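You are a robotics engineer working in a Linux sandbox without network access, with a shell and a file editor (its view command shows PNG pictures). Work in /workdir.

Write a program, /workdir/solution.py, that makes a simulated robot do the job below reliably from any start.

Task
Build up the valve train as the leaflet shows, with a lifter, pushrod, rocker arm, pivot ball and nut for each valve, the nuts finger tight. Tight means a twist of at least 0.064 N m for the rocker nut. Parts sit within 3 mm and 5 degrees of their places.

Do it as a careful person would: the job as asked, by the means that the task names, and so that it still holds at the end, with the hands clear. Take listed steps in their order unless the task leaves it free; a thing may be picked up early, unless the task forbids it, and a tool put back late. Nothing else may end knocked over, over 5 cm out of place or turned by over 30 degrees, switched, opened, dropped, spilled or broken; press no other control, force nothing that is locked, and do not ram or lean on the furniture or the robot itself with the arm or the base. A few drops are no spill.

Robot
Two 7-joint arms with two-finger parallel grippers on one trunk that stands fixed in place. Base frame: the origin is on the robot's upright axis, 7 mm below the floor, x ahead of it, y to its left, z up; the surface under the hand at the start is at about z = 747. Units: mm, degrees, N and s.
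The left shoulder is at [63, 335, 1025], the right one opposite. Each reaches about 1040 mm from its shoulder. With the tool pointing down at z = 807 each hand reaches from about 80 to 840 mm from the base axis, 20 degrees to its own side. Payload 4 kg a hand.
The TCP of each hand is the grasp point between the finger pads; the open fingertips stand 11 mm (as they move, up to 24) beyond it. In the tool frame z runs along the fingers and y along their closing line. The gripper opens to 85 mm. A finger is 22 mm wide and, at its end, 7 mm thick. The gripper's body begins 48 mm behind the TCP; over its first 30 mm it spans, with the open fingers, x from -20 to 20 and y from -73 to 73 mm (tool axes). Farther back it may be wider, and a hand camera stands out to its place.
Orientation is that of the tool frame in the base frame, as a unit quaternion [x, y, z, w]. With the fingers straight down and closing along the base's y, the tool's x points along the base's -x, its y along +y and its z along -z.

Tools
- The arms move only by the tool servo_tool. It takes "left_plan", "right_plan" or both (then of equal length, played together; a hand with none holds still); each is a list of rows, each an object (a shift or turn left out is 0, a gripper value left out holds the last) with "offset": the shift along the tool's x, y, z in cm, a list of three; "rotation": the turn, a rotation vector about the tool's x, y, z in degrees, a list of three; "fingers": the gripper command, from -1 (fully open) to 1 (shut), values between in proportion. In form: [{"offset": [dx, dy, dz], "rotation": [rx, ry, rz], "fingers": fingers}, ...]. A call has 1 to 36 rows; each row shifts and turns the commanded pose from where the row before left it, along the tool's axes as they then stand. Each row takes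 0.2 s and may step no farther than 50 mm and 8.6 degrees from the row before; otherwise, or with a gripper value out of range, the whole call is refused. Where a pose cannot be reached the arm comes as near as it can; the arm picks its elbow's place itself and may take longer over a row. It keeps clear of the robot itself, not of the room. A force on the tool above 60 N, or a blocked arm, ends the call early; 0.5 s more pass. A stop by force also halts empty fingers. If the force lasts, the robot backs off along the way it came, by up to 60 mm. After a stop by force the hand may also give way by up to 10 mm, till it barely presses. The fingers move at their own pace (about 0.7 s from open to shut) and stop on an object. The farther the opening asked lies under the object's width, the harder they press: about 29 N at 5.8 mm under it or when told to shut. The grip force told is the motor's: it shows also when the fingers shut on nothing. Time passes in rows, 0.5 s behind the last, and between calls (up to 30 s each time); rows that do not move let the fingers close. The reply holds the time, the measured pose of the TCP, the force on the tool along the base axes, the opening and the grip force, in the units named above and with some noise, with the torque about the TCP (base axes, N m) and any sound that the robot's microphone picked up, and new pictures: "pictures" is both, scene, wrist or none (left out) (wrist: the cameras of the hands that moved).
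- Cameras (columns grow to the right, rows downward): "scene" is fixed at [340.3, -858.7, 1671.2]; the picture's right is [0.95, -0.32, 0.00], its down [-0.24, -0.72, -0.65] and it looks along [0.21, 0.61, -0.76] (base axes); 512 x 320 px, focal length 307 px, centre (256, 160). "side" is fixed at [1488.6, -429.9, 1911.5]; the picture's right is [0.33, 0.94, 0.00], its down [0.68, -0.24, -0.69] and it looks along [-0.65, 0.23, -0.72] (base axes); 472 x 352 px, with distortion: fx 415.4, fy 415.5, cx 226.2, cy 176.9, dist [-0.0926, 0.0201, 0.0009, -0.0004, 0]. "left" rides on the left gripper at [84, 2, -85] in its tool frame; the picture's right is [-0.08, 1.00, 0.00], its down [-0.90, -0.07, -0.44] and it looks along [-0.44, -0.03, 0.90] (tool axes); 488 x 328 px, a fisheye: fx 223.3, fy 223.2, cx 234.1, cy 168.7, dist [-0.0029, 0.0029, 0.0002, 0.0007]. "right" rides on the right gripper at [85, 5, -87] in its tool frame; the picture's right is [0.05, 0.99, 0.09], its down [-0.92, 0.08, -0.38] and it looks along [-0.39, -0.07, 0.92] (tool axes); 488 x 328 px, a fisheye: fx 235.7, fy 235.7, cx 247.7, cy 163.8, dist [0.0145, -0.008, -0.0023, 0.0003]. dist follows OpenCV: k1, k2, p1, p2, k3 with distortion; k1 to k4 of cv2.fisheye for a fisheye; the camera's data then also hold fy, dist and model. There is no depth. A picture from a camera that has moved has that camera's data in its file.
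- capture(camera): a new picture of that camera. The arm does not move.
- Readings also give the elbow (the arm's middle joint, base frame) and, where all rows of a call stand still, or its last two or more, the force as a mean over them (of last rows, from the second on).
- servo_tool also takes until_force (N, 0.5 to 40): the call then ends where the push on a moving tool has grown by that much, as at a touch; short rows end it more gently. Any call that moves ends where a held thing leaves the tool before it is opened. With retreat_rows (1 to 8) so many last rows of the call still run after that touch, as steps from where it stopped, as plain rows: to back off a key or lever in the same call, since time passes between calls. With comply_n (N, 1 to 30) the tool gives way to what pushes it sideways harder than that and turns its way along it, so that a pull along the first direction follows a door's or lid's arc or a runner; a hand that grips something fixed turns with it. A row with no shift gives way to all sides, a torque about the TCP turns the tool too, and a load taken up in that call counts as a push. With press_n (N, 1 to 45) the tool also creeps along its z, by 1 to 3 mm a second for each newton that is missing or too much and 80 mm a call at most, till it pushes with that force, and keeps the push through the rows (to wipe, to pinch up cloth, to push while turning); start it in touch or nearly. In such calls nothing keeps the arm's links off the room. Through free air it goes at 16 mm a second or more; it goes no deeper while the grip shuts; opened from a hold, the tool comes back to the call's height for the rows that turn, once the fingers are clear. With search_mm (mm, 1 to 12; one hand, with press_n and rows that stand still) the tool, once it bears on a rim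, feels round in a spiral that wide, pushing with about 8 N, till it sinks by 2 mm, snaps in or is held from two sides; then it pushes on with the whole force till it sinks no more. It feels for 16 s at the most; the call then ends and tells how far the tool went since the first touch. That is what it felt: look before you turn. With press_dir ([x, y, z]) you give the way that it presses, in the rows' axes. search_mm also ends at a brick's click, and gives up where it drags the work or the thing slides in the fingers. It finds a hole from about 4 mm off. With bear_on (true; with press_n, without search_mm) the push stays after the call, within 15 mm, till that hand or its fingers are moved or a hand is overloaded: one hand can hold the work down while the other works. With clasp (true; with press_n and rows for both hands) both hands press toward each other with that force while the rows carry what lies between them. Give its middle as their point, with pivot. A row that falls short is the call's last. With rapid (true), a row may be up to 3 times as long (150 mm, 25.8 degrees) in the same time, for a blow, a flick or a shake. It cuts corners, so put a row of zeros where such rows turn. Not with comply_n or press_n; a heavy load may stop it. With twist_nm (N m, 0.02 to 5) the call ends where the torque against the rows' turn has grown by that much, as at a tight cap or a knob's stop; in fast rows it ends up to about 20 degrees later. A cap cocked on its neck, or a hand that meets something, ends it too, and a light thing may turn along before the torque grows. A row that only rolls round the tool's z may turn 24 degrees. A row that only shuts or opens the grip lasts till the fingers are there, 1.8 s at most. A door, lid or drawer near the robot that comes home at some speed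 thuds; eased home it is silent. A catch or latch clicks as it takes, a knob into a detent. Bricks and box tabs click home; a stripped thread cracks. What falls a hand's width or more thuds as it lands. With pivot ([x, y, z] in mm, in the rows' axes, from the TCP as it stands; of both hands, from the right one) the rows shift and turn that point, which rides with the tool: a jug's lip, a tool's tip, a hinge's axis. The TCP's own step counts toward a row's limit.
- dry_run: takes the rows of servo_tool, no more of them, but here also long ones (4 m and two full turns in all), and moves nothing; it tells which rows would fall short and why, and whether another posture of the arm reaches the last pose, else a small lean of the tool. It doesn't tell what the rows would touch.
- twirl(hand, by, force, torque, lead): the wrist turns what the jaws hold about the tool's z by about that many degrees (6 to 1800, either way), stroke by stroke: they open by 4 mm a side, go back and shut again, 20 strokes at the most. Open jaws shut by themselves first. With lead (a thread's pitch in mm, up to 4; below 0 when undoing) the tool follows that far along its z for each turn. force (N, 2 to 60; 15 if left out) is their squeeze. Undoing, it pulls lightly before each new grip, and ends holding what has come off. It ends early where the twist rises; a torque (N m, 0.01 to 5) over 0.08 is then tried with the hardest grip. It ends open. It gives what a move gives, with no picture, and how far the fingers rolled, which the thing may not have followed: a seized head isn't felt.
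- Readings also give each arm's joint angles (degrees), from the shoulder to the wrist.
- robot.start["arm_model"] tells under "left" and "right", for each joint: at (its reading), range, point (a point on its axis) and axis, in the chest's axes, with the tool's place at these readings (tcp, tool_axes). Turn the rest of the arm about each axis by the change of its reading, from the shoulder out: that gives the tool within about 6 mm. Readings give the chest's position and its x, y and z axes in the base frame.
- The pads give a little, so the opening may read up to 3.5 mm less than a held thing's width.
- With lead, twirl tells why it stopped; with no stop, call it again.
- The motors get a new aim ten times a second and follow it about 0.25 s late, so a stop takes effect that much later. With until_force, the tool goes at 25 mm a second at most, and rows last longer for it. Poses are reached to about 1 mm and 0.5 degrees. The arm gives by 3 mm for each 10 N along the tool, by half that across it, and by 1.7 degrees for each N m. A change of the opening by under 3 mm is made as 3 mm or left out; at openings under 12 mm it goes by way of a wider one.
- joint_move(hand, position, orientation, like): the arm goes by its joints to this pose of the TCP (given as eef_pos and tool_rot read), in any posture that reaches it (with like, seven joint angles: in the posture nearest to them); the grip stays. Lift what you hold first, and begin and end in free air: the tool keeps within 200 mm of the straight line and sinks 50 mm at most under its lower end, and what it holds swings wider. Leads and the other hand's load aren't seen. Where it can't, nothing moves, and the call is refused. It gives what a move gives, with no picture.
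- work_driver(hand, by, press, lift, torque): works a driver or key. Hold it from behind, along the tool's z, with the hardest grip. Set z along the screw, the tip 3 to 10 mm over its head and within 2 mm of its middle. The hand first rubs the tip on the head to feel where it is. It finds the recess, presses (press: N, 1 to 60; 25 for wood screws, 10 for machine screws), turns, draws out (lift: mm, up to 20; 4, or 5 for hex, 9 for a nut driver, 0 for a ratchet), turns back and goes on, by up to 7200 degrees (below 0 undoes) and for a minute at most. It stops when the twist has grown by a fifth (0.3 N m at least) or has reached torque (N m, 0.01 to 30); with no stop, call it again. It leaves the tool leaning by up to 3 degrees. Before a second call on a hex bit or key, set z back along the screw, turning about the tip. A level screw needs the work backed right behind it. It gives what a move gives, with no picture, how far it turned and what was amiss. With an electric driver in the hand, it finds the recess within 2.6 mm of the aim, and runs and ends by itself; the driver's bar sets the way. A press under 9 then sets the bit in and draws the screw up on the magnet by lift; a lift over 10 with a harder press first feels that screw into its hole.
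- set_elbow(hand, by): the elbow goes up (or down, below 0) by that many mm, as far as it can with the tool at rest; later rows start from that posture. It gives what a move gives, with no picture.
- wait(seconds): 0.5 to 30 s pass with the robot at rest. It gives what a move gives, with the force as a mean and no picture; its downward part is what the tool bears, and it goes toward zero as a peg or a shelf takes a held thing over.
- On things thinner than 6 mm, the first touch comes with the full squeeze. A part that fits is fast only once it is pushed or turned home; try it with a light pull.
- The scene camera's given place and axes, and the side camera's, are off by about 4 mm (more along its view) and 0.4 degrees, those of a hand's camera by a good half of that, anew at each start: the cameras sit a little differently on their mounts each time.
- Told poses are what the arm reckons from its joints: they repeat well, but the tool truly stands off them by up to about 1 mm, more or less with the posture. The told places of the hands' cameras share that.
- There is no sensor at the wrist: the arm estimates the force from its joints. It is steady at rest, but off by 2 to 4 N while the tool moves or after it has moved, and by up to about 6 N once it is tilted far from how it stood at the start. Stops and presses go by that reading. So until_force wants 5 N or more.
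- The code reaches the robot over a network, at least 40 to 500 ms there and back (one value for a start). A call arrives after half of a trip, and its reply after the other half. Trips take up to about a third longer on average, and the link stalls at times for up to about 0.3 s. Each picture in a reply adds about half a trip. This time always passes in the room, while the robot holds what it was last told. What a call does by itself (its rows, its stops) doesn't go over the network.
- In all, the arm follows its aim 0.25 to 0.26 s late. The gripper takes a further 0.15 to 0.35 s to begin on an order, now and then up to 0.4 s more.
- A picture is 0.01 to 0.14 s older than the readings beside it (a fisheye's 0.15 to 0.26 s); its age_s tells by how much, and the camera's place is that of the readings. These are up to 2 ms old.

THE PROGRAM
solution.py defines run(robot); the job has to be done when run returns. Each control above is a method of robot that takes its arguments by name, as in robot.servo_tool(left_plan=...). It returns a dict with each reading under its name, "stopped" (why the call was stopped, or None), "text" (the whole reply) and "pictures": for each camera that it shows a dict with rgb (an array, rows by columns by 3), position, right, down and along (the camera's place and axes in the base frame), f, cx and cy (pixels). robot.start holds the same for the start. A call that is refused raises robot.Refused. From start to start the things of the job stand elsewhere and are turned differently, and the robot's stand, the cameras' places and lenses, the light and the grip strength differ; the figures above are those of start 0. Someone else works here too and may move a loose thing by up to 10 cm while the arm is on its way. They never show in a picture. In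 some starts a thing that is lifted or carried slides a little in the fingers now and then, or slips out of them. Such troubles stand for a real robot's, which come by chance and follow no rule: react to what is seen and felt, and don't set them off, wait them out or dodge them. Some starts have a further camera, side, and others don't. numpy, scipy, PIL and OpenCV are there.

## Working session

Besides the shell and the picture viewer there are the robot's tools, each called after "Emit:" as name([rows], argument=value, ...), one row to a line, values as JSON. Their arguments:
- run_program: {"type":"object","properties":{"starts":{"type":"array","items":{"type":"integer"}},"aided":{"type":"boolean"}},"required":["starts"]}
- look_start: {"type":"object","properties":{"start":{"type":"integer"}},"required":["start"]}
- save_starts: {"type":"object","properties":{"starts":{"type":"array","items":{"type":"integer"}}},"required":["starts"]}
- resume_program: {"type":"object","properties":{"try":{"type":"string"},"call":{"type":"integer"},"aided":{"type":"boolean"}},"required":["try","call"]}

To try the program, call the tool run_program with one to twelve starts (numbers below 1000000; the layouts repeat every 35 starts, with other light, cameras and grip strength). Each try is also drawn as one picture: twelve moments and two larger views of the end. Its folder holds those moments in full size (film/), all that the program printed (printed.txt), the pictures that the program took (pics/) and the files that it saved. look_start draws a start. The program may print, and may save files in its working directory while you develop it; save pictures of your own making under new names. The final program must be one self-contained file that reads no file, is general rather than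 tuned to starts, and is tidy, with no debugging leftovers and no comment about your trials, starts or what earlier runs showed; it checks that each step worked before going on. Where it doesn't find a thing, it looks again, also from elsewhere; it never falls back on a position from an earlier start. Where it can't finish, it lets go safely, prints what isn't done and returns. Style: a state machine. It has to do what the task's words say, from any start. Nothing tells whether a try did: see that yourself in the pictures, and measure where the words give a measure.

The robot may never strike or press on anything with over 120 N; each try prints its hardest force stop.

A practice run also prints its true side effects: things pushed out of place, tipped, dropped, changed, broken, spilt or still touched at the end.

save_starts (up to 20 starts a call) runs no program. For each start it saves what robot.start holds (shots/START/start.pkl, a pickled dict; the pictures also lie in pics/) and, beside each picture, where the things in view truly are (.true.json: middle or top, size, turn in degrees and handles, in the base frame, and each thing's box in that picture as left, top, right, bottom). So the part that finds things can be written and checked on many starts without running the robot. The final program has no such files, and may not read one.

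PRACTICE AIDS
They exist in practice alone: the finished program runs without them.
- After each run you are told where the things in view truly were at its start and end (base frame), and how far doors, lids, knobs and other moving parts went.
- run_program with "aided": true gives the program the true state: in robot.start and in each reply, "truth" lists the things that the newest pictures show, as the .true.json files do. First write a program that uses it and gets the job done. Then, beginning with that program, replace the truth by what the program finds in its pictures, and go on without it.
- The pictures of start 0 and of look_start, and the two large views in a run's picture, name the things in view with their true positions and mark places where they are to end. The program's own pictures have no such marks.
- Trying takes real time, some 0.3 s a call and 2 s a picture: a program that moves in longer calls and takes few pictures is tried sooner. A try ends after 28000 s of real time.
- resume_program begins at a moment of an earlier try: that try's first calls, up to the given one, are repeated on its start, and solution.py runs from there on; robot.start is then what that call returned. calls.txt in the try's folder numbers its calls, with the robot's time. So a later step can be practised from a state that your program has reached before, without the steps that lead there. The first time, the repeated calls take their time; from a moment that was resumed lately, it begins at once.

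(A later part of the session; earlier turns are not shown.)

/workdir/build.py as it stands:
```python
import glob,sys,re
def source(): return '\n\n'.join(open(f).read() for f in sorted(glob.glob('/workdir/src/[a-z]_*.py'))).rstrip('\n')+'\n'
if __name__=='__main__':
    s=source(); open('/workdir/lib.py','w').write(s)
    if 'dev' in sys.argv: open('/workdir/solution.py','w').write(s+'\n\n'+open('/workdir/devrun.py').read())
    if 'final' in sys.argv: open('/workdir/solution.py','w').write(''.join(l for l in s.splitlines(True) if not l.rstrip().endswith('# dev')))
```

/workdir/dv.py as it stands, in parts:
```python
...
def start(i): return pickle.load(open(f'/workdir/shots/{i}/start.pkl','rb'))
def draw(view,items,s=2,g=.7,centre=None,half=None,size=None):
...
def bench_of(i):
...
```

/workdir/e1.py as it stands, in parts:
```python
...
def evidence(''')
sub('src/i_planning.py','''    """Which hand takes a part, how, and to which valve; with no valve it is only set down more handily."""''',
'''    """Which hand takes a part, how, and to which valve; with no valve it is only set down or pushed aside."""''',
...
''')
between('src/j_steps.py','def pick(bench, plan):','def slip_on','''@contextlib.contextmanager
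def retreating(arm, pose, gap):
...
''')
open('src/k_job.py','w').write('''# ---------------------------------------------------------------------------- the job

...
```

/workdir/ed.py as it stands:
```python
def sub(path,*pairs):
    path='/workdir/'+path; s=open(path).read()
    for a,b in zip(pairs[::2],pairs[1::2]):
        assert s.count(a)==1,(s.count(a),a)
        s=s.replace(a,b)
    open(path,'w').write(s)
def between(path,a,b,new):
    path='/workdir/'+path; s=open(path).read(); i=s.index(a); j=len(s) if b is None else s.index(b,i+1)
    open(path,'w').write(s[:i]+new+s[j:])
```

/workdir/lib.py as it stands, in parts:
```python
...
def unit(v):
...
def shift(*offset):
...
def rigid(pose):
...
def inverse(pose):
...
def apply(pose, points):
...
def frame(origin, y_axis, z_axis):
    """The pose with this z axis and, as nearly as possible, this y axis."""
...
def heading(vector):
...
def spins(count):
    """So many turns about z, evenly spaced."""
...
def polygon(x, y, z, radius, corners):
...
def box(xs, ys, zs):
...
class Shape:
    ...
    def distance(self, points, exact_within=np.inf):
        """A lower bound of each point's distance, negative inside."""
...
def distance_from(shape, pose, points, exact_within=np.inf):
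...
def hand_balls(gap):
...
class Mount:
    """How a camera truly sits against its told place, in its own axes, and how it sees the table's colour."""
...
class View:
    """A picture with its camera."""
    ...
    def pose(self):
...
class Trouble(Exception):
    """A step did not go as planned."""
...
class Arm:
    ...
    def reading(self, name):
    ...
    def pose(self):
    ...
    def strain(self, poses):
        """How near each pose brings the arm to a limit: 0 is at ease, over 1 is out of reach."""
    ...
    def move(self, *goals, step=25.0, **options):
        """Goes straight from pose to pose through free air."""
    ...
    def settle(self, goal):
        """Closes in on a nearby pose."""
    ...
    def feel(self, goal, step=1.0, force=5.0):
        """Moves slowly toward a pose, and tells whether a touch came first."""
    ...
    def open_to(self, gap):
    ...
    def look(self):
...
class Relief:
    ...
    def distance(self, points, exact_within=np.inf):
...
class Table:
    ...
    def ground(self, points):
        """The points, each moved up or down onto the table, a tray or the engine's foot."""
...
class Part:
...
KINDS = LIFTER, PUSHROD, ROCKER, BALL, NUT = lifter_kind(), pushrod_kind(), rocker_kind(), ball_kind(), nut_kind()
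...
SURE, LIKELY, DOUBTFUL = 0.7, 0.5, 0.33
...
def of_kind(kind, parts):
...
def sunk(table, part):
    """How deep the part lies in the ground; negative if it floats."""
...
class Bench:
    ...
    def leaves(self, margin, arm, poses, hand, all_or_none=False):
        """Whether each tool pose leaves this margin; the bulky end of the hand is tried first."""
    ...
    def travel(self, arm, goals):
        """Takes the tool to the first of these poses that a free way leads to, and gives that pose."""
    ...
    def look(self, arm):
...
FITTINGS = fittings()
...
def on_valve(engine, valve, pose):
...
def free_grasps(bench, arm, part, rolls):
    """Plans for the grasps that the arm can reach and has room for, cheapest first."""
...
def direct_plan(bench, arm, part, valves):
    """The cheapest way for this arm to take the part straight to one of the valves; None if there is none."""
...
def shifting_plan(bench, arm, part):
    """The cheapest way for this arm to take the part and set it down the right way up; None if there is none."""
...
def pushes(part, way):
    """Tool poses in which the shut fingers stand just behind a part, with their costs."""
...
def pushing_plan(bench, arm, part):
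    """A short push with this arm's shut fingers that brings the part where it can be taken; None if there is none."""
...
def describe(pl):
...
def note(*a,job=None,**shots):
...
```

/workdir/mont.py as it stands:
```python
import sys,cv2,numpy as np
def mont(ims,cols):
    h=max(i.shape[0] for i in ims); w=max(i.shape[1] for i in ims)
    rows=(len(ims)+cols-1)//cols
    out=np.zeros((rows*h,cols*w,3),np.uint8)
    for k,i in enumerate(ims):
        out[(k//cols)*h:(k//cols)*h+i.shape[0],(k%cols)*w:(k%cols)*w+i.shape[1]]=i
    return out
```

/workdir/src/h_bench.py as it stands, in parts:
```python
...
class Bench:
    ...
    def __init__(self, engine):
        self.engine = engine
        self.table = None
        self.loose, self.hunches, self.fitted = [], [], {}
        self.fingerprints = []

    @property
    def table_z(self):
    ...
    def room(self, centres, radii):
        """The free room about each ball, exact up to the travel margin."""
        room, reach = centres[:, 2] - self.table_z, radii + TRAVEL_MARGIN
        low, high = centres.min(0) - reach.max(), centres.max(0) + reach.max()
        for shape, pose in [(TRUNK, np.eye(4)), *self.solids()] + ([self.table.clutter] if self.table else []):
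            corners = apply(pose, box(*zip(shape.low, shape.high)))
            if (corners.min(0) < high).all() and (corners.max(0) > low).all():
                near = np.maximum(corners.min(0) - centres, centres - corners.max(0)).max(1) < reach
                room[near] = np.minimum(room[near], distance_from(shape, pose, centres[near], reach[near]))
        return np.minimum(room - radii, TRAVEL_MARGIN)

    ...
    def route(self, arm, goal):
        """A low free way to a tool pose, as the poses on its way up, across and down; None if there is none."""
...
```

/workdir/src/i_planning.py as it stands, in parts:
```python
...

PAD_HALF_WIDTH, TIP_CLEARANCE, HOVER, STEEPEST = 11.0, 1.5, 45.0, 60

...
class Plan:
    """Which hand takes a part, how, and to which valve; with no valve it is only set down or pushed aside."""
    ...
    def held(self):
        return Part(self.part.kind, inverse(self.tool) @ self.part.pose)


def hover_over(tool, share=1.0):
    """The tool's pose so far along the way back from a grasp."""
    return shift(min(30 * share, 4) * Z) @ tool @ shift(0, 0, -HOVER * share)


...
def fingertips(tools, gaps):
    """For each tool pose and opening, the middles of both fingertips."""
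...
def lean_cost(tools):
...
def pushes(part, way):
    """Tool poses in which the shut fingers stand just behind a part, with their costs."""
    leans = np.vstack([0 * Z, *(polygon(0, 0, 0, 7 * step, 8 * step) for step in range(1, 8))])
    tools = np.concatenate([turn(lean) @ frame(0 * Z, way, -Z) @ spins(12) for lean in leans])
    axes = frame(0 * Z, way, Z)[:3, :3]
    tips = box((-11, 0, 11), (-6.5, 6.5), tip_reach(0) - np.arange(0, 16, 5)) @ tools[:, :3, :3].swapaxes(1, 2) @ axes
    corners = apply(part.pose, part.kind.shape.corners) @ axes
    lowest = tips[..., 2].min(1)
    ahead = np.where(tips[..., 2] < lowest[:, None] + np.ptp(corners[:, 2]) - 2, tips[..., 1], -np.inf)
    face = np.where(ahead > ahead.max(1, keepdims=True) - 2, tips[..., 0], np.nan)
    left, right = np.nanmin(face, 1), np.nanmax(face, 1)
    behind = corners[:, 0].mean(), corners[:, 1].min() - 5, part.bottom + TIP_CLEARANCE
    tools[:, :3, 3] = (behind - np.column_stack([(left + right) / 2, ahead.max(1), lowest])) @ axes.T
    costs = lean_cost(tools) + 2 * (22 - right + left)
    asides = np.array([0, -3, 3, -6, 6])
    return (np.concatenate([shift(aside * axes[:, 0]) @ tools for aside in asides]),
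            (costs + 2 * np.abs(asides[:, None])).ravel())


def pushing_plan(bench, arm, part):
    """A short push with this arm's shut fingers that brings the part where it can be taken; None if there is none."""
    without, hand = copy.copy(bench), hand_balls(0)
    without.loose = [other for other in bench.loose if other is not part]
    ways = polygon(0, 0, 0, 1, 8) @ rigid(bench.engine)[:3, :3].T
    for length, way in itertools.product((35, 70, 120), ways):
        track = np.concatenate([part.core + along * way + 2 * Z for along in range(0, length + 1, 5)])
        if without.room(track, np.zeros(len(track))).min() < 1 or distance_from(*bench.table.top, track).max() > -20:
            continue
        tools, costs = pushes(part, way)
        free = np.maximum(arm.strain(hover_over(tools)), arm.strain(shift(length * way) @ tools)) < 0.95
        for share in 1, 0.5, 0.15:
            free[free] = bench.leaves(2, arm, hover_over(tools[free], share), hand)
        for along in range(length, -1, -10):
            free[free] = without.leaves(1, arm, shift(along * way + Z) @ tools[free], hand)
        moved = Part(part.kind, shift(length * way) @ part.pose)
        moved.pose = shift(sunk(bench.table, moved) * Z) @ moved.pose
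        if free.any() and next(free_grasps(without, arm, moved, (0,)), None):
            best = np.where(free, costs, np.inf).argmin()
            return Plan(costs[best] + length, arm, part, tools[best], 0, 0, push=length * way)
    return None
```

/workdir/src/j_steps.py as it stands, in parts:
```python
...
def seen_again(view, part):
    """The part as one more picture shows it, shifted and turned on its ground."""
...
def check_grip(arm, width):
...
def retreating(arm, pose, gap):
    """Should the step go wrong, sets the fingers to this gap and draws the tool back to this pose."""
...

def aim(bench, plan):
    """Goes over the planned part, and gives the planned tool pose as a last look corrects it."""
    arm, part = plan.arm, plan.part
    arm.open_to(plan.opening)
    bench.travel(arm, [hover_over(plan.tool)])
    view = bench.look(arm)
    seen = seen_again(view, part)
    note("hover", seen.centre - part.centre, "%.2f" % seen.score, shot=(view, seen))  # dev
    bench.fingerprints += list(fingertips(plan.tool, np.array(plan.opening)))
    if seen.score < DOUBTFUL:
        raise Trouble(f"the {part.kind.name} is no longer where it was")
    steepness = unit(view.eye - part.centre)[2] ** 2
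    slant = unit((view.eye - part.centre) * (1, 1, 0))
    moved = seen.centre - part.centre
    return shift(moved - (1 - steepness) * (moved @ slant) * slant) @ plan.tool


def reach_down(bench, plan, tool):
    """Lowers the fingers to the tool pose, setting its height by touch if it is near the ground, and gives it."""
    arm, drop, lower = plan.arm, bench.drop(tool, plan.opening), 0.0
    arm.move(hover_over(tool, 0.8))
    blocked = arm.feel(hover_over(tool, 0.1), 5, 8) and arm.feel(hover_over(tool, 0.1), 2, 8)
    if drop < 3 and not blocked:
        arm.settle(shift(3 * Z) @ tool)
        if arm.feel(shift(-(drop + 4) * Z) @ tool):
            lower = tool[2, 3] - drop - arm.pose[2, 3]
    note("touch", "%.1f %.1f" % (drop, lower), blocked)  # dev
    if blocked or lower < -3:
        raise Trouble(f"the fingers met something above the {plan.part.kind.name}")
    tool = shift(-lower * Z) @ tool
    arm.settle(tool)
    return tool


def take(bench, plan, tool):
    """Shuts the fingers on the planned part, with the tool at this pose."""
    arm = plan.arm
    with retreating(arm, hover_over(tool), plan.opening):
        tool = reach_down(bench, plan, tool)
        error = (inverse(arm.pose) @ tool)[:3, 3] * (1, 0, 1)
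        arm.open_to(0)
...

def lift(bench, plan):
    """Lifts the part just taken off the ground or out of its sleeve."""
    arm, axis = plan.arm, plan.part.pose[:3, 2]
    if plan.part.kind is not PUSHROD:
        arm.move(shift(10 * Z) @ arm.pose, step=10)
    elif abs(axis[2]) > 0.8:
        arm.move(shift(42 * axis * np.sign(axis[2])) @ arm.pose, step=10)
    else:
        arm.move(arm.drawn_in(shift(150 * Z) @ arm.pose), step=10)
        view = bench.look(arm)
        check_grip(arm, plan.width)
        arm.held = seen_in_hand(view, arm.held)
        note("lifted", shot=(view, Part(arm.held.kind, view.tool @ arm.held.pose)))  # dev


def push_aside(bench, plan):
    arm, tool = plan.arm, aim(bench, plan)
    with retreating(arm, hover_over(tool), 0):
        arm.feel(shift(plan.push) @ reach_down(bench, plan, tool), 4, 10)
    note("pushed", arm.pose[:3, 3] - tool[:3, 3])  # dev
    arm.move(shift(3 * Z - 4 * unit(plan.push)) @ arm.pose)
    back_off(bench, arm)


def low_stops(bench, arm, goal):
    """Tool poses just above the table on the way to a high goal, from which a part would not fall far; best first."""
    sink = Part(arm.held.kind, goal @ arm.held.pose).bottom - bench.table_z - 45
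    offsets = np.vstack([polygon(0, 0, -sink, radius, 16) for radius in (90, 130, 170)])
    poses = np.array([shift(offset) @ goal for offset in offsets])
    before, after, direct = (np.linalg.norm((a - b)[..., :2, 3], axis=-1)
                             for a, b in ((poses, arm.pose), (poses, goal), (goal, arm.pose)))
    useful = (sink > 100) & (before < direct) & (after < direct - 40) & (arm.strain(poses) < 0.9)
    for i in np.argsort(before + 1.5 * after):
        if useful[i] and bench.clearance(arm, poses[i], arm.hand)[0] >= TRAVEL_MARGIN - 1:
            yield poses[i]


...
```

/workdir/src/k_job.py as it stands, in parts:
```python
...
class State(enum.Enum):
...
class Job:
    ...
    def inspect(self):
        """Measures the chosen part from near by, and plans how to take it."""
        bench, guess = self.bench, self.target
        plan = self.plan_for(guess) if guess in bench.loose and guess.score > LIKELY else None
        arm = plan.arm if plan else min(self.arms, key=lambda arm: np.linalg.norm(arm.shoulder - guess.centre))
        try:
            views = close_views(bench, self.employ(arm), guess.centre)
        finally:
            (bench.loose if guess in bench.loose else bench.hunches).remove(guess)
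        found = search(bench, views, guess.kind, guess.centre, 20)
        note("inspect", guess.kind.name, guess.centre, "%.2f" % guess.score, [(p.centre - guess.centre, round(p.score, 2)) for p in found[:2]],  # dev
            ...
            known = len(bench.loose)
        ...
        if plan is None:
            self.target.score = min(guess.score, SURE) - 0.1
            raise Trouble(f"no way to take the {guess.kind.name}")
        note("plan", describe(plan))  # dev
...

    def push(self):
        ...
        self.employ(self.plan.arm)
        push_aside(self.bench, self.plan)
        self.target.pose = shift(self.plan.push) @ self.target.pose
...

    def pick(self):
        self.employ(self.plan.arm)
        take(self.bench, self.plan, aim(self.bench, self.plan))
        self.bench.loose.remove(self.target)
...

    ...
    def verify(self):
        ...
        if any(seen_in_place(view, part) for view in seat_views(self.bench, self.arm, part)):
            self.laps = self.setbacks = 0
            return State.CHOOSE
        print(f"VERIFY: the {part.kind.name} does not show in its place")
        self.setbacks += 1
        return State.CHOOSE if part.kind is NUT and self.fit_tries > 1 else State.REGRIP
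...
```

View /workdir/v/a.png

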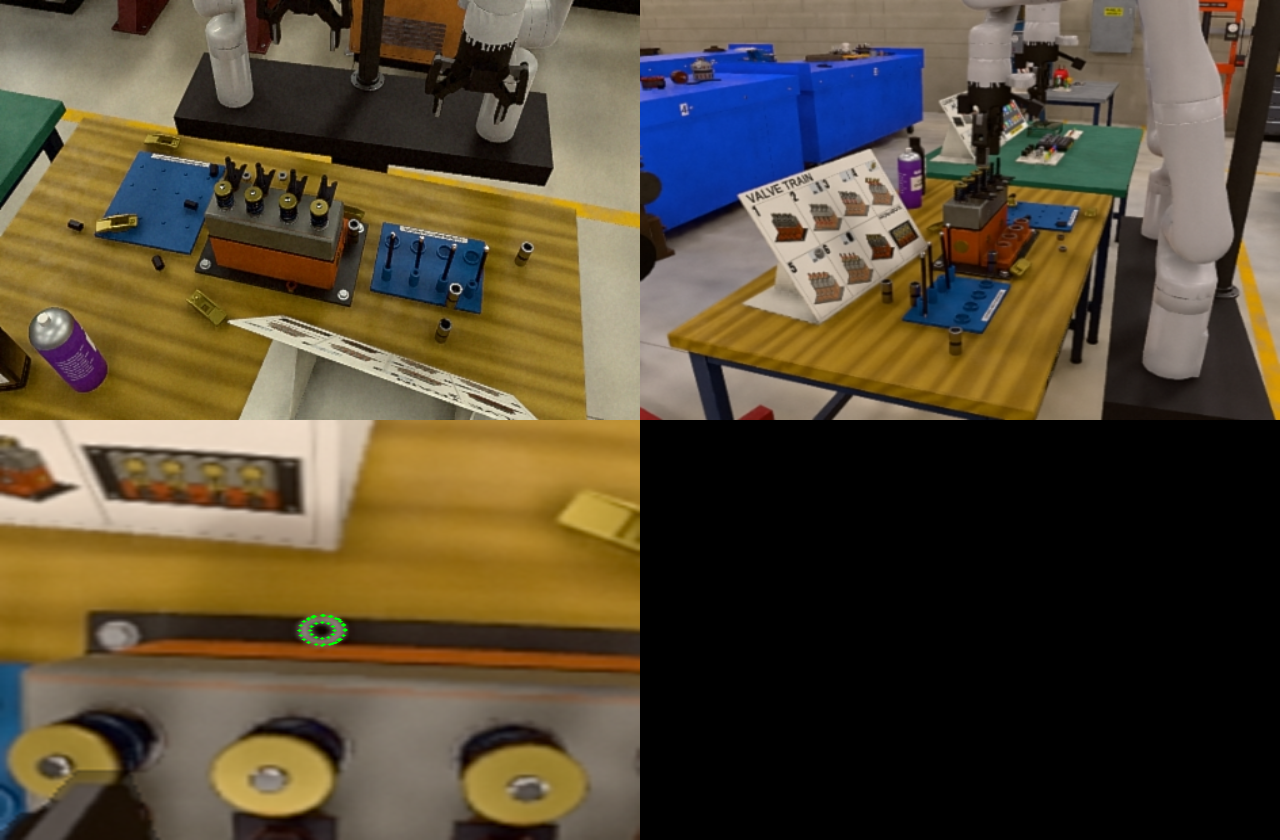

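```bash
cd /workdir && python - <<'EOF'
from ed import *
sub('src/i_planning.py','''def hover_over(tool, share=1.0):
    """The tool's pose so far along the way back from a grasp."""
    return shift(min(30 * share, 4) * Z) @ tool @ shift(0, 0, -HOVER * share)''','''def hover_over(tool, share=1.0, rise=4.0):
    """The tool's pose so far along the way back from a part, which begins with a rise."""
    return shift(min(7.5 * share, 1) * rise * Z) @ tool @ shift(0, 0, -HOVER * share)''',
'''        return Part(self.part.kind, inverse(self.tool) @ self.part.pose)
''','''        return Part(self.part.kind, inverse(self.tool) @ self.part.pose)

    def over(self, share=1.0):
        return hover_over(self.tool, share) if self.push is None else hover_over(self.tool, share, PUSH_RISE)
''','HOVER, STEEPEST = 11.0, 1.5, 45.0, 60','HOVER, PUSH_RISE, STEEPEST = 11.0, 1.5, 45.0, 16.0, 60',
'''        free = np.maximum(arm.strain(hover_over(tools)), arm.strain(shift(length * way) @ tools)) < 0.95
        for share in 1, 0.5, 0.15:
            free[free] = bench.leaves(2, arm, hover_over(tools[free], share), hand)
        for along in range(length, -1, -10):
            free[free] = without.leaves(1, arm, shift(along * way + Z) @ tools[free], hand)
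''','''        free = np.maximum(arm.strain(hover_over(tools, 1, PUSH_RISE)), arm.strain(shift(length * way) @ tools)) < 0.95
        for along in np.linspace(0, length, 8):
            free[free] = without.leaves(1.5, arm, shift(along * way + Z) @ tools[free], hand)
        for share in 1, 0.5, 0.15, 0.05:
            free[free] = bench.leaves(1.5, arm, hover_over(tools[free], share, PUSH_RISE), hand)
''')
between('src/j_steps.py','def aim(','def lift(','''def aim(bench, plan):
    """Goes over the planned part, and gives the plan as a last look corrects it."""
    arm, part = plan.arm, plan.part
    arm.open_to(plan.opening)
    bench.travel(arm, [plan.over()])
    view = bench.look(arm)
    seen = seen_again(view, part)
    note("hover", seen.centre - part.centre, "%.2f" % seen.score, shot=(view, seen))  # dev
    bench.fingerprints += list(fingertips(plan.tool, np.array(plan.opening)))
    if seen.score < DOUBTFUL:
        if plan.push is not None:
            return plan
        raise Trouble(f"the {part.kind.name} is no longer where it was")
    steepness = unit(view.eye - part.centre)[2] ** 2
    slant = unit((view.eye - part.centre) * (1, 1, 0))
    moved = seen.centre - part.centre
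    moved = shift(moved - (1 - steepness) * (moved @ slant) * slant)
    return replace(plan, part=Part(part.kind, moved @ part.pose), tool=moved @ plan.tool)


def reach_down(bench, plan):
    """Lowers the fingers to the planned pose, setting its height by touch if it is near the ground, and gives it."""
    arm, tool, drop, lower = plan.arm, plan.tool, bench.drop(plan.tool, plan.opening), 0.0
    arm.move(plan.over(0.8))
    blocked = arm.feel(plan.over(0.12), 5, 8) and arm.feel(plan.over(0.12), 2, 8)
    if drop < 3 and not blocked:
        arm.settle(shift(3 * Z) @ tool)
        if arm.feel(shift(-(drop + 4) * Z) @ tool):
            lower = tool[2, 3] - drop - arm.pose[2, 3]
    note("touch", "%.1f %.1f" % (drop, lower), blocked)  # dev
    if blocked or lower < -3:
        raise Trouble(f"the fingers met something above the {plan.part.kind.name}")
    tool = shift(-lower * Z) @ tool
    arm.settle(tool)
    return tool


def take(bench, plan):
    """Goes down to the planned part and shuts the fingers on it."""
    arm = plan.arm
    with retreating(arm, plan.over(), plan.opening):
        tool = reach_down(bench, plan)
        error = (inverse(arm.pose) @ tool)[:3, 3] * (1, 0, 1)
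        arm.open_to(0)
        note("gap %.1f of %.1f" % (arm.gap, plan.width), arm.reading("contact_force"))  # dev
        check_grip(arm, plan.width)
    arm.held = Part(plan.part.kind, shift(error) @ plan.held.pose)


''')
between('src/j_steps.py','def push_aside(','def low_stops(','''def push_aside(bench, plan):
    """Sets the shut fingers behind the planned part and pushes it along the ground."""
    arm = plan.arm
    with retreating(arm, plan.over(), 0):
        tool = reach_down(bench, plan)
    arm.feel(shift(plan.push) @ tool, 4, 10)
    note("pushed", arm.pose[:3, 3] - tool[:3, 3])  # dev
    arm.move(shift(Z - 3 * unit(plan.push)) @ arm.pose, hover_over(arm.pose, 1, PUSH_RISE), step=10)


''')
sub('src/k_job.py','push_aside(self.bench, self.plan)','push_aside(self.bench, aim(self.bench, self.plan))','take(self.bench, self.plan, aim(self.bench, self.plan))','take(self.bench, aim(self.bench, self.plan))',
'[hover_over(plan.tool)])\n            take(self.bench, plan, plan.tool)','[plan.over()])\n            take(self.bench, plan)')
EOF
python t16.py 30 34 2>&1 | cut -c1-220
```

```text
30 nut [ 83. -95.  16.] s0.72 tilt90 | - ; - | - ; r c94 p-28 r1 w0 o0 vNone push [23. 27.  0.] | 20.5s
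30 nut [  18. -128.   16.] s0.63 tilt90 | - ; - | l c186 p+49 r-47 w0 o0 vNone push [-120.  -10.    0.] ; r c64 p-28 r-2 w0 o0 vNone push [70.  6.  0.] | 34.0s
   (30: 87s)
34 piv [77. 39. 14.] s0.89 tilt0 | - ; - | - ; - | 44.8s
   (34: 82s)
```

```bash
cd /workdir && cat > t31.py <<'EOF'
from dv import *
V,b,arms=bench_of(34)
for k in KINDS[:3]:
    b.loose=[q for q in b.loose if q.kind is not k]
    for v in range(4): b.fitted[k,v]=Part(k,on_valve(b.engine,v,FITTINGS[k].seat),1)
p=min(of_kind(BALL,b.loose),key=lambda p:np.linalg.norm(apply(inverse(b.engine),p.centre)-(77,39,14)))
without=copy.copy(b); without.loose=[q for q in b.loose if q is not p]; hand=hand_balls(0)
for arm in arms[1:]:
  for way in polygon(0,0,0,1,8)[[2,6,7]]@rigid(b.engine)[:3,:3].T:
    tools,costs=pushes(p,way); free=arm.strain(hover_over(tools))<.95; n=[free.sum()]
    for along in 0,: free[free]=without.leaves(1.5,arm,shift(along*way+Z)@tools[free],hand); n.append(free.sum())
    for share in 1,.5,.15,.05: free[free]=b.leaves(1.5,arm,hover_over(tools[free],share,16),hand); n.append(free.sum())
    for along in 10,20,35,70,120: free[free]=without.leaves(1.5,arm,shift(along*way+Z)@tools[free],hand); n.append(free.sum())
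    print(arm.side,round(heading(way)-heading(b.engine[:3,0])),*n)
    for L in (20,35,70,120,170):
        m=Part(BALL,shift(L*way)@p.pose); m.pose=shift(sunk(b.table,m)*Z)@m.pose
        print('   ',L,describe(next(free_grasps(without,arm,m,(0,)),None)),'|',describe(next(free_grasps(without,arm,m,(-12,12,-24,24)),None)))
print([(q.kind.name,apply(inverse(b.engine),q.centre).round()) for q in b.loose])
rel=b.table.clutter[0]
for y in range(-300,21,40): print(y,[int(rel.heights[int((x-rel.low[0])/10),int((y-rel.low[1])/10)]) for x in range(130,400,20)])
EOF
python t31.py | cut -c1-600
```

```text
right 90 8576 41 41 41 41 41 33 20 3 0 0
    20 - | -
    35 - | -
    70 - | -
    120 r c1 p-15 r0 w21 o16 vNone | r c17 p+0 r12 w23 o16 vNone
    170 r c0 p+0 r0 w21 o16 vNone | r c29 p+19 r-12 w23 o16 vNone
right -90 8138 0 0 0 0 0 0 0 0 0 0
    20 - | -
    35 - | -
    70 r c72 p-20 r-0 w21 o7 vNone | r c91 p-23 r-12 w23 o7 vNone
    120 r c23 p-25 r0 w21 o16 vNone | r c91 p-23 r-12 w23 o7 vNone
    170 r c4 p-25 r-0 w21 o16 vNone | r c29 p-23 r12 w23 o16 vNone
right -45 8555 0 0 0 0 0 0 0 0 0 0
    20 r c77 p+50 r0 w21 o7 vNone | r c53 p-28 r-12 w23 o8 vNone
    35 r c66 p-10 r-0 w21 o7 vNone | r c51 p-19 r-12 w23 o16 vNone
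    70 r c1 p-15 r-0 w21 o16 vNone | r c29 p-19 r12 w23 o16 vNone
    120 r c0 p+0 r0 w21 o16 vNone | r c29 p-19 r12 w23 o16 vNone
    170 r c0 p+0 r0 w21 o16 vNone | r c29 p-19 r12 w23 o16 vNone
[('pivot ball', array([-151., -125.,    6.])), ('pivot ball', array([-169.,  -50.,    6.])), ('pivot ball', array([77., 39., 14.])), ('pivot ball', array([  11., -134.,   14.])), ('nut', array([ -46., -207.,   18.])), ('nut', array([  87., -222.,    8.])), ('nut', array([  47., -418.,    8.])), ('nut', array([-141., -193.,   18.]))]
-300 [0, 0, 0, 0, 0, 0, 0, 0, 0, 0, 0, 330, 330, 330]
-260 [0, 0, 0, 0, 0, 0, 0, 0, 330, 330, 330, 0, 0, 0]
-220 [0, 0, 0, 0, 0, 0, 0, 0, 0, 0, 0, 0, 0, 0]
-180 [0, 0, 0, 0, 0, 0, 0, 0, 0, 0, 0, 0, 0, 0]
-140 [0, 0, 0, 0, 0, 0, 0, 0, 0, 0, 0, 0, 0, 0]
-100 [0, 0, 0, 0, 0, 0, 0, 0, 0, 0, 0, 0, 0, 0]
-60 [0, 0, 0, 0, 0, 0, 0, 0, 0, 0, 0, 0, 0, 0]
-20 [0, 0, 0, 0, 0, 0, 0, 0, 0, 0, 0, 0, 0, 0]
20 [0, 0, 0, 0, 0, 0, 0, 50, 30, 20, 0, 0, 0, 0]
```

```bash
cd /workdir && cat > t31.py <<'EOF'
from dv import *
V,b,arms=bench_of(34)
for k in KINDS[:3]:
    b.loose=[q for q in b.loose if q.kind is not k]
    for v in range(4): b.fitted[k,v]=Part(k,on_valve(b.engine,v,FITTINGS[k].seat),1)
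p=min(of_kind(BALL,b.loose),key=lambda p:np.linalg.norm(apply(inverse(b.engine),p.centre)-(77,39,14)))
rel,E=b.table.clutter
pts=box(np.arange(100,330,3.),np.arange(-20,200,12.),np.arange(0,300,20.)); d=rel.distance(pts); pts=pts[np.abs(d)<1.2]
ims=[draw(v,[(pts,E)],s=1.3) for v in sorted(V,key=lambda v:-abs(unit(v.eye-apply(E,(200,50,100)))[1]))[:6]]
s=start(34); ims=[draw(View(s['pictures'][c],Mount()),[(pts,E)],s=1.3) for c in ('scene','side')]+ims
cv2.imwrite('v/a.png',mont([cv2.resize(i,(634,426)) for i in ims[:4]],2))
for dx in 5,10,15,20:
    b.table.clutter=rel,E@shift(dx,dx*.5,0)
    print(dx,describe(direct_plan(b,arms[1],p,[0,1,2,3])),'|',describe(shifting_plan(b,arms[1],p)),'|',describe(pushing_plan(b,arms[1],p)))
EOF
python t31.py | cut -c1-600
```

```text
5 - | - | -
10 - | - | r c85 p-35 r35 w0 o0 vNone push [ -2. -35.   0.]
15 - | - | r c85 p-35 r35 w0 o0 vNone push [ -2. -35.   0.]
20 - | - | r c85 p-35 r35 w0 o0 vNone push [ -2. -35.   0.]
```

View /workdir/v/a.png

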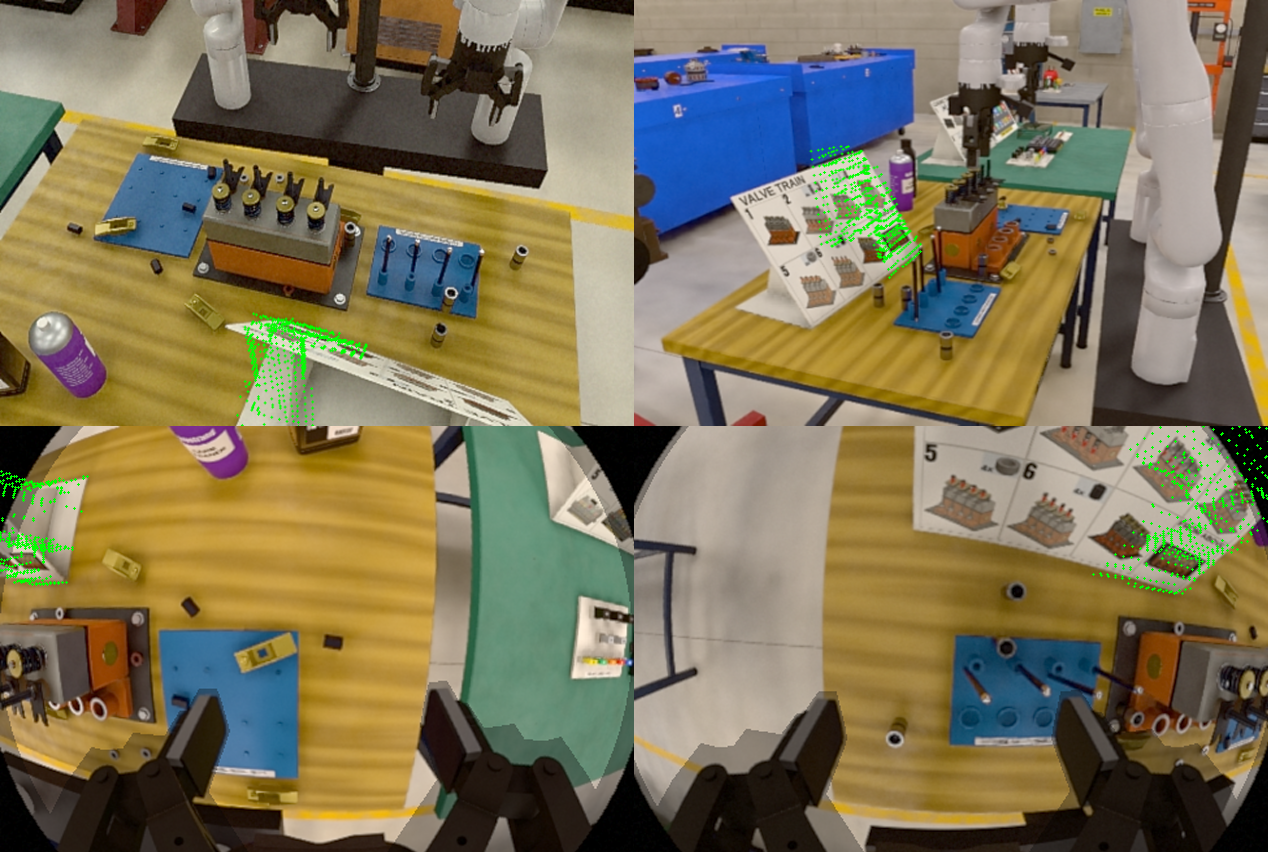

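```bash
cd /workdir && python - <<'EOF'
from ed import *
sub('src/h_bench.py','''        self.fingerprints = []
''','''        self.fingerprints = []
        self.cramped = False
''','''        """The free room about each ball, exact up to the travel margin."""''','''        """The free room about each ball, exact up to the travel margin; when cramped, with less berth for clutter."""''',
'''                room[near] = np.minimum(room[near], distance_from(shape, pose, centres[near], reach[near]))
''','''                spare = 8 * (self.cramped and isinstance(shape, Relief))
                room[near] = np.minimum(room[near], distance_from(shape, pose, centres[near], reach[near]) + spare)
''')
sub('src/i_planning.py','frame(0 * Z, way, -Z) @ spins(12) for lean in leans','frame(0 * Z, way, -Z) @ spins(24) for lean in leans','asides = np.array([0, -3, 3, -6, 6])','asides = np.array([0, -4, 4, -8, 8])',
'''    costs = lean_cost(tools) + 2 * (22 - right + left)
''','''    costs = lean_cost(tools) + 22 - right + left
''','(costs + 2 * np.abs(asides[:, None])).ravel())','(costs + 8 * np.maximum(np.abs(asides[:, None]) + 6 - (right - left) / 2, 0)).ravel())')
sub('src/k_job.py','''            self.target.score = min(guess.score, SURE) - 0.1
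''','''            self.target.score, bench.cramped = min(guess.score, SURE) - 0.1, True
''','''            self.laps = self.setbacks = 0
            return State.CHOOSE
        print''','''            return self.progress()
        print''','''        self.laps = self.setbacks = 0
        return State.CHOOSE

    def next_with''','''        return self.progress()

    def progress(self):
        self.laps, self.setbacks, self.bench.cramped = 0, 0, False
        return State.CHOOSE

    def next_with''')
sub('t31.py','''for dx in 5,10,15,20:
    b.table.clutter=rel,E@shift(dx,dx*.5,0)
    print(dx,describe(direct_plan(b,arms[1],p,[0,1,2,3])),'|',describe(shifting_plan(b,arms[1],p)),'|',describe(pushing_plan(b,arms[1],p)))''','''for dx,c in (0,0),(0,1),(-6,1):
    b.table.clutter=rel,E@shift(dx,dx,0); b.cramped=c; t=time.time(); pl=pushing_plan(b,arms[1],p)
    print(dx,c,describe(pl),time.time()-t,pl and b.route(arms[1],pl.over()) is not None)''')
EOF
python t31.py | cut -c1-600
```

```text
0 0 - 13.562130689620972 None
0 1 r c211 p-42 r-8 w0 o0 vNone push [ -4. -70.   0.] 13.034372806549072 True
-6 1 r c211 p-42 r-8 w0 o0 vNone push [ -4. -70.   0.] 12.410926818847656 True
```

```bash
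cd /workdir && python - <<'EOF'
from ed import *
sub('src/i_planning.py','''    ways = polygon(0, 0, 0, 1, 8) @ rigid(bench.engine)[:3, :3].T
''','''    ways, plans = polygon(0, 0, 0, 1, 8) @ rigid(bench.engine)[:3, :3].T, []
''','''            return Plan(costs[best] + length, arm, part, tools[best], 0, 0, push=length * way)
    return None
''','''            plans.append(Plan(costs[best] + length / 2, arm, part, tools[best], 0, 0, push=length * way))
    return min(plans, key=lambda plan: plan.cost, default=None)
''','''    """A short push with this arm's shut fingers that brings the part where it can be taken; None if there is none."""''',
'''    """The cheapest push with this arm's shut fingers to where the part can be taken; None if there is none."""''')
EOF
rm -f inject.json; python t16.py 30 34 2>&1 | cut -c1-220; python build.py dev
```

```text
30 nut [ 83. -95.  16.] s0.72 tilt90 | - ; - | - ; r c25 p-42 r-41 w0 o0 vNone push [  3. -35.   0.] | 66.7s
30 nut [  18. -128.   16.] s0.63 tilt90 | - ; - | l c140 p+49 r-49 w0 o0 vNone push [-120.  -10.    0.] ; r c34 p-28 r-2 w0 o0 vNone push [70.  6.  0.] | 53.5s
   (30: 152s)
34 piv [77. 39. 14.] s0.89 tilt0 | - ; - | - ; - | 65.9s
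   (34: 102s)
```

Emit:
run_program(starts=[34,30,8,13,1,6], aided=true)

```text
start 34: the program ran to its end; ended at 2810 s after 1183 calls; force stops 0; side effects: none; picture: runs/020_start34/film.png
truly, at the start (base frame, mm): hydraulic lifter middle [439.0, 33.0, 771.0], turned -160.0 degrees; pushrod middle [514.0, 280.0, 822.0], turned -155.0 degrees; pressed rocker arm middle [378.0, 5.0, 751.0], turned 170.0 degrees; pivot ball middle [569.0, -70.0, 750.0], turned 8.0 degrees; hydraulic lifter middle [614.0, 226.0, 763.0], turned -86.0 degrees; pushrod middle [521.0, 219.0, 822.0], turned -93.0 degrees; pressed rocker arm middle [498.0, -464.0, 756.0], turned -160.0 degrees; pivot ball middle [300.0, -150.0, 742.0], turned -125.0 degrees; hydraulic lifter middle [424.0, 378.0, 763.0], turned 64.0 degrees; pushrod middle [508.0, 165.0, 822.0], turned -103.0 degrees; pressed rocker arm middle [641.0, -223.0, 746.0], turned -28.0 degrees; pivot ball middle [315.0, -231.0, 742.0], turned 83.0 degrees; hydraulic lifter middle [547.0, 240.0, 774.0], turned -35.0 degrees; pushrod middle [515.0, 111.0, 822.0], turned -93.0 degrees; pressed rocker arm middle [251.0, -458.0, 746.0], turned 177.0 degrees; rocker nut middle [564.0, -350.0, 744.0], turned -55.0 degrees
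truly, at the end (base frame, mm): hydraulic lifter middle [425.0, -15.0, 793.0], turned -62.0 degrees; pushrod middle [438.0, -136.0, 885.0], turned -92.0 degrees; pressed rocker arm middle [494.0, -19.0, 959.0], turned -93.0 degrees; pivot ball middle [569.0, -70.0, 750.0], turned 8.0 degrees; hydraulic lifter middle [422.0, -72.0, 793.0], turned -173.0 degrees; pushrod middle [441.0, -72.0, 885.0], turned 83.0 degrees; pressed rocker arm middle [486.0, -194.0, 959.0], turned -93.0 degrees; pivot ball middle [486.0, -75.0, 959.0], turned -84.0 degrees; hydraulic lifter middle [415.0, -190.0, 793.0], turned 150.0 degrees; pushrod middle [444.0, -16.0, 885.0], turned -23.0 degrees; pressed rocker arm middle [494.0, -75.0, 960.0], turned -93.0 degrees; pivot ball middle [483.0, -138.0, 959.0], turned 22.0 degrees; hydraulic lifter middle [418.0, -134.0, 793.0], turned 120.0 degrees; pushrod middle [434.0, -191.0, 885.0], turned -54.0 degrees; pressed rocker arm middle [488.0, -137.0, 959.0], turned -93.0 degrees; pivot ball middle [480.0, -194.0, 959.0], turned -152.0 degrees

start 30: the program ran to its end; ended at 5115 s after 1973 calls; force stops 0; side effects: none; picture: runs/020_start30/film.png
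truly, at the start (base frame, mm): hydraulic lifter middle [580.0, 223.0, 774.0], turned 104.0 degrees; pushrod middle [496.0, 255.0, 829.0], turned -71.0 degrees; pressed rocker arm middle [628.0, -256.0, 768.0], turned -127.0 degrees; pivot ball middle [449.0, -124.0, 755.0], turned -178.0 degrees; hydraulic lifter middle [398.0, 124.0, 774.0], turned -177.0 degrees; pushrod middle [512.0, 208.0, 829.0], turned -71.0 degrees; pressed rocker arm middle [510.0, -555.0, 759.0], turned -157.0 degrees; pivot ball middle [739.0, -349.0, 755.0], turned 99.0 degrees; hydraulic lifter middle [579.0, 49.0, 782.0], turned -164.0 degrees; pushrod middle [529.0, 161.0, 829.0], turned -71.0 degrees; pressed rocker arm middle [774.0, -410.0, 759.0], turned -51.0 degrees; pivot ball middle [522.0, -354.0, 765.0], turned 111.0 degrees; hydraulic lifter middle [595.0, 388.0, 774.0], turned -46.0 degrees; pushrod middle [545.0, 115.0, 829.0], turned -71.0 degrees; pressed rocker arm middle [602.0, -432.0, 768.0], turned 55.0 degrees; pivot ball middle [435.0, -271.0, 755.0], turned 152.0 degrees
truly, at the end (base frame, mm): hydraulic lifter middle [541.0, -62.0, 802.0], turned -120.0 degrees; pushrod middle [554.0, -9.0, 886.0], turned 113.0 degrees; pressed rocker arm middle [606.0, -57.0, 954.0], turned -85.0 degrees; pivot ball middle [595.0, -6.0, 954.0], turned 149.0 degrees; hydraulic lifter middle [536.0, -10.0, 802.0], turned 179.0 degrees; pushrod middle [558.0, -60.0, 886.0], turned -103.0 degrees; pressed rocker arm middle [614.0, -165.0, 954.0], turned -85.0 degrees; pivot ball middle [604.0, -114.0, 954.0], turned 76.0 degrees; hydraulic lifter middle [549.0, -170.0, 802.0], turned -64.0 degrees; pushrod middle [567.0, -169.0, 886.0], turned 17.0 degrees; pressed rocker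 arm middle [611.0, -114.0, 954.0], turned -85.0 degrees; pivot ball middle [608.0, -166.0, 954.0], turned 162.0 degrees; hydraulic lifter middle [545.0, -119.0, 802.0], turned 173.0 degrees; pushrod middle [563.0, -117.0, 886.0], turned -88.0 degrees; pressed rocker arm middle [600.0, -5.0, 954.0], turned -87.0 degrees; pivot ball middle [600.0, -57.0, 954.0], turned 114.0 degrees

start 8: the program ran to its end; ended at 2959 s after 866 calls; force stops 0; side effects: none; picture: runs/020_start8/film.png
truly, at the start (base frame, mm): hydraulic lifter middle [573.0, 188.0, 758.0], turned -48.0 degrees; pushrod middle [489.0, 178.0, 815.0], turned -76.0 degrees; pressed rocker arm middle [493.0, -372.0, 752.0], turned 150.0 degrees; hydraulic lifter middle [354.0, -141.0, 758.0], turned 93.0 degrees; pushrod middle [491.0, 126.0, 815.0], turned -78.0 degrees; pressed rocker arm middle [327.0, -577.0, 742.0], turned 29.0 degrees; pivot ball middle [554.0, -456.0, 749.0], turned -6.0 degrees; hydraulic lifter middle [311.0, -67.0, 758.0], turned 5.0 degrees; pushrod middle [515.0, 79.0, 815.0], turned -76.0 degrees; pressed rocker arm middle [325.0, -444.0, 743.0], turned -105.0 degrees; pivot ball middle [291.0, -363.0, 738.0], turned -135.0 degrees; hydraulic lifter middle [303.0, -144.0, 758.0], turned -163.0 degrees; pushrod middle [528.0, 29.0, 815.0], turned -76.0 degrees; pressed rocker arm middle [641.0, -330.0, 742.0], turned 5.0 degrees; pivot ball middle [351.0, -652.0, 738.0], turned -119.0 degrees; rocker nut middle [392.0, -122.0, 741.0], turned 174.0 degrees
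truly, at the end (base frame, mm): hydraulic lifter middle [436.0, -273.0, 787.0], turned 80.0 degrees; pushrod middle [460.0, -108.0, 875.0], turned -110.0 degrees; pressed rocker arm middle [506.0, -221.0, 945.0], turned -92.0 degrees; hydraulic lifter middle [440.0, -160.0, 787.0], turned 54.0 degrees; pushrod middle [458.0, -161.0, 874.0], turned -91.0 degrees; pressed rocker arm middle [507.0, -108.0, 945.0], turned -91.0 degrees; pivot ball middle [498.0, -275.0, 944.0], turned 60.0 degrees; hydraulic lifter middle [442.0, -107.0, 787.0], turned 11.0 degrees; pushrod middle [456.0, -221.0, 874.0], turned -110.0 degrees; pressed rocker arm middle [503.0, -274.0, 945.0], turned -92.0 degrees; pivot ball middle [500.0, -221.0, 944.0], turned -158.0 degrees; hydraulic lifter middle [438.0, -220.0, 787.0], turned 10.0 degrees; pushrod middle [455.0, -274.0, 875.0], turned -119.0 degrees; pressed rocker arm middle [508.0, -162.0, 945.0], turned -91.0 degrees; pivot ball middle [501.0, -162.0, 944.0], turned -62.0 degrees; rocker nut middle [498.0, -275.0, 963.0], turned 163.0 degrees

start 13: the program ran to its end; ended at 2381 s after 929 calls; force stops 0; side effects: none; picture: runs/020_start13/film.png
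truly, at the start (base frame, mm): hydraulic lifter middle [616.0, 350.0, 773.0], turned -47.0 degrees; pushrod middle [724.0, 387.0, 820.0], turned -89.0 degrees; pressed rocker arm middle [892.0, -217.0, 746.0], turned 12.0 degrees; pivot ball middle [544.0, -90.0, 743.0], turned 7.0 degrees; hydraulic lifter middle [780.0, 325.0, 763.0], turned -1.0 degrees; pushrod middle [725.0, 335.0, 820.0], turned -89.0 degrees; pressed rocker arm middle [613.0, -244.0, 757.0], turned -172.0 degrees; pivot ball middle [500.0, -24.0, 743.0], turned 89.0 degrees; hydraulic lifter middle [565.0, -17.0, 763.0], turned -89.0 degrees; pushrod middle [725.0, 283.0, 820.0], turned -89.0 degrees; pressed rocker arm middle [645.0, -429.0, 746.0], turned 131.0 degrees; pivot ball middle [689.0, -350.0, 753.0], turned -147.0 degrees; hydraulic lifter middle [522.0, 68.0, 763.0], turned -24.0 degrees; pushrod middle [726.0, 231.0, 820.0], turned -89.0 degrees; pressed rocker arm middle [702.0, -205.0, 757.0], turned 1.0 degrees; pivot ball middle [769.0, -405.0, 746.0], turned -115.0 degrees
truly, at the end (base frame, mm): hydraulic lifter middle [623.0, -97.0, 792.0], turned -160.0 degrees; pushrod middle [643.0, 18.0, 881.0], turned -45.0 degrees; pressed rocker arm middle [692.0, 18.0, 953.0], turned -91.0 degrees; pivot ball middle [687.0, 17.0, 952.0], turned 31.0 degrees; hydraulic lifter middle [624.0, -42.0, 792.0], turned -116.0 degrees; pushrod middle [644.0, 72.0, 881.0], turned -112.0 degrees; pressed rocker arm middle [692.0, -44.0, 953.0], turned -90.0 degrees; pivot ball middle [687.0, -43.0, 952.0], turned 73.0 degrees; hydraulic lifter middle [625.0, 72.0, 792.0], turned -82.0 degrees; pushrod middle [643.0, -43.0, 881.0], turned -56.0 degrees; pressed rocker arm middle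 [693.0, -97.0, 953.0], turned -90.0 degrees; pivot ball middle [686.0, -98.0, 952.0], turned -113.0 degrees; hydraulic lifter middle [625.0, 18.0, 792.0], turned -28.0 degrees; pushrod middle [642.0, -97.0, 881.0], turned -110.0 degrees; pressed rocker arm middle [694.0, 72.0, 953.0], turned -90.0 degrees; rocker nut middle [764.0, -216.0, 756.0], turned 40.0 degrees

start 1: the program ran to its end; ended at 3720 s after 1509 calls; force stops 0; side effects: none; picture: runs/020_start1/film.png
truly, at the start (base frame, mm): hydraulic lifter middle [359.0, 43.0, 763.0], turned -109.0 degrees; pushrod middle [459.0, 307.0, 817.0], turned -84.0 degrees; pressed rocker arm middle [604.0, -505.0, 748.0], turned -163.0 degrees; pivot ball middle [552.0, -87.0, 752.0], turned -130.0 degrees; hydraulic lifter middle [588.0, -12.0, 763.0], turned 50.0 degrees; pushrod middle [464.0, 258.0, 817.0], turned -84.0 degrees; pressed rocker arm middle [458.0, -546.0, 748.0], turned -23.0 degrees; pivot ball middle [276.0, -375.0, 744.0], turned -15.0 degrees; hydraulic lifter middle [562.0, 260.0, 763.0], turned -176.0 degrees; pushrod middle [469.0, 210.0, 817.0], turned -84.0 degrees; pressed rocker arm middle [254.0, -227.0, 748.0], turned -169.0 degrees; pivot ball middle [344.0, -205.0, 744.0], turned -101.0 degrees; hydraulic lifter middle [532.0, 192.0, 763.0], turned -70.0 degrees; pushrod middle [474.0, 161.0, 817.0], turned -84.0 degrees; pressed rocker arm middle [471.0, -256.0, 755.0], turned 81.0 degrees; pivot ball middle [397.0, -235.0, 752.0], turned -158.0 degrees
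truly, at the end (base frame, mm): hydraulic lifter middle [411.0, -79.0, 791.0], turned 144.0 degrees; pushrod middle [427.0, -137.0, 874.0], turned 73.0 degrees; pressed rocker arm middle [475.0, -138.0, 942.0], turned -92.0 degrees; pivot ball middle [552.0, -87.0, 752.0], turned -130.0 degrees; hydraulic lifter middle [412.0, -29.0, 791.0], turned 168.0 degrees; pushrod middle [429.0, -80.0, 874.0], turned 88.0 degrees; pressed rocker arm middle [474.0, -188.0, 942.0], turned -91.0 degrees; pivot ball middle [467.0, -188.0, 941.0], turned 107.0 degrees; hydraulic lifter middle [409.0, -187.0, 791.0], turned 56.0 degrees; pushrod middle [430.0, -29.0, 874.0], turned -94.0 degrees; pressed rocker arm middle [476.0, -81.0, 942.0], turned -92.0 degrees; pivot ball middle [468.0, -138.0, 941.0], turned -111.0 degrees; hydraulic lifter middle [410.0, -136.0, 791.0], turned 150.0 degrees; pushrod middle [426.0, -188.0, 874.0], turned -105.0 degrees; pressed rocker arm middle [476.0, -30.0, 942.0], turned -91.0 degrees; pivot ball middle [470.0, -82.0, 941.0], turned -72.0 degrees

start 6: the program ran to its end; ended at 2348 s after 826 calls; force stops 0; side effects: none; picture: runs/020_start6/film.png
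truly, at the start (base frame, mm): hydraulic lifter middle [574.0, 667.0, 765.0], turned 79.0 degrees; pushrod middle [502.0, 633.0, 823.0], turned -82.0 degrees; pressed rocker arm middle [331.0, 186.0, 748.0], turned -159.0 degrees; pivot ball middle [543.0, 83.0, 744.0], turned -83.0 degrees; hydraulic lifter middle [336.0, 304.0, 765.0], turned -127.0 degrees; pushrod middle [509.0, 581.0, 823.0], turned -82.0 degrees; pressed rocker arm middle [687.0, -26.0, 748.0], turned 123.0 degrees; pivot ball middle [356.0, -190.0, 744.0], turned 84.0 degrees; hydraulic lifter middle [456.0, 384.0, 773.0], turned 76.0 degrees; pushrod middle [515.0, 528.0, 823.0], turned -82.0 degrees; pressed rocker arm middle [528.0, -199.0, 748.0], turned 55.0 degrees; pivot ball middle [688.0, 264.0, 744.0], turned -90.0 degrees; hydraulic lifter middle [296.0, 656.0, 765.0], turned -95.0 degrees; pushrod middle [522.0, 476.0, 823.0], turned -82.0 degrees; pressed rocker arm middle [413.0, 122.0, 755.0], turned -123.0 degrees; pivot ball middle [675.0, 190.0, 744.0], turned -130.0 degrees
truly, at the end (base frame, mm): hydraulic lifter middle [452.0, 167.0, 794.0], turned -26.0 degrees; pushrod middle [457.0, 339.0, 884.0], turned 70.0 degrees; pressed rocker arm middle [516.0, 227.0, 957.0], turned -85.0 degrees; pivot ball middle [502.0, 343.0, 957.0], turned 20.0 degrees; hydraulic lifter middle [442.0, 283.0, 794.0], turned 141.0 degrees; pushrod middle [471.0, 169.0, 884.0], turned 90.0 degrees; pressed rocker arm middle [505.0, 343.0, 957.0], turned -85.0 degrees; pivot ball middle [511.0, 227.0, 957.0], turned -113.0 degrees; hydraulic lifter middle [438.0, 338.0, 794.0], turned 109.0 degrees; pushrod middle [466.0, 224.0, 884.0], turned 79.0 degrees; pressed rocker arm middle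 [520.0, 172.0, 957.0], turned -86.0 degrees; pivot ball middle [515.0, 172.0, 956.0], turned -54.0 degrees; hydraulic lifter middle [447.0, 222.0, 794.0], turned -179.0 degrees; pushrod middle [461.0, 285.0, 884.0], turned -105.0 degrees; pressed rocker arm middle [511.0, 289.0, 957.0], turned -86.0 degrees; pivot ball middle [505.0, 288.0, 956.0], turned -118.0 degrees
```

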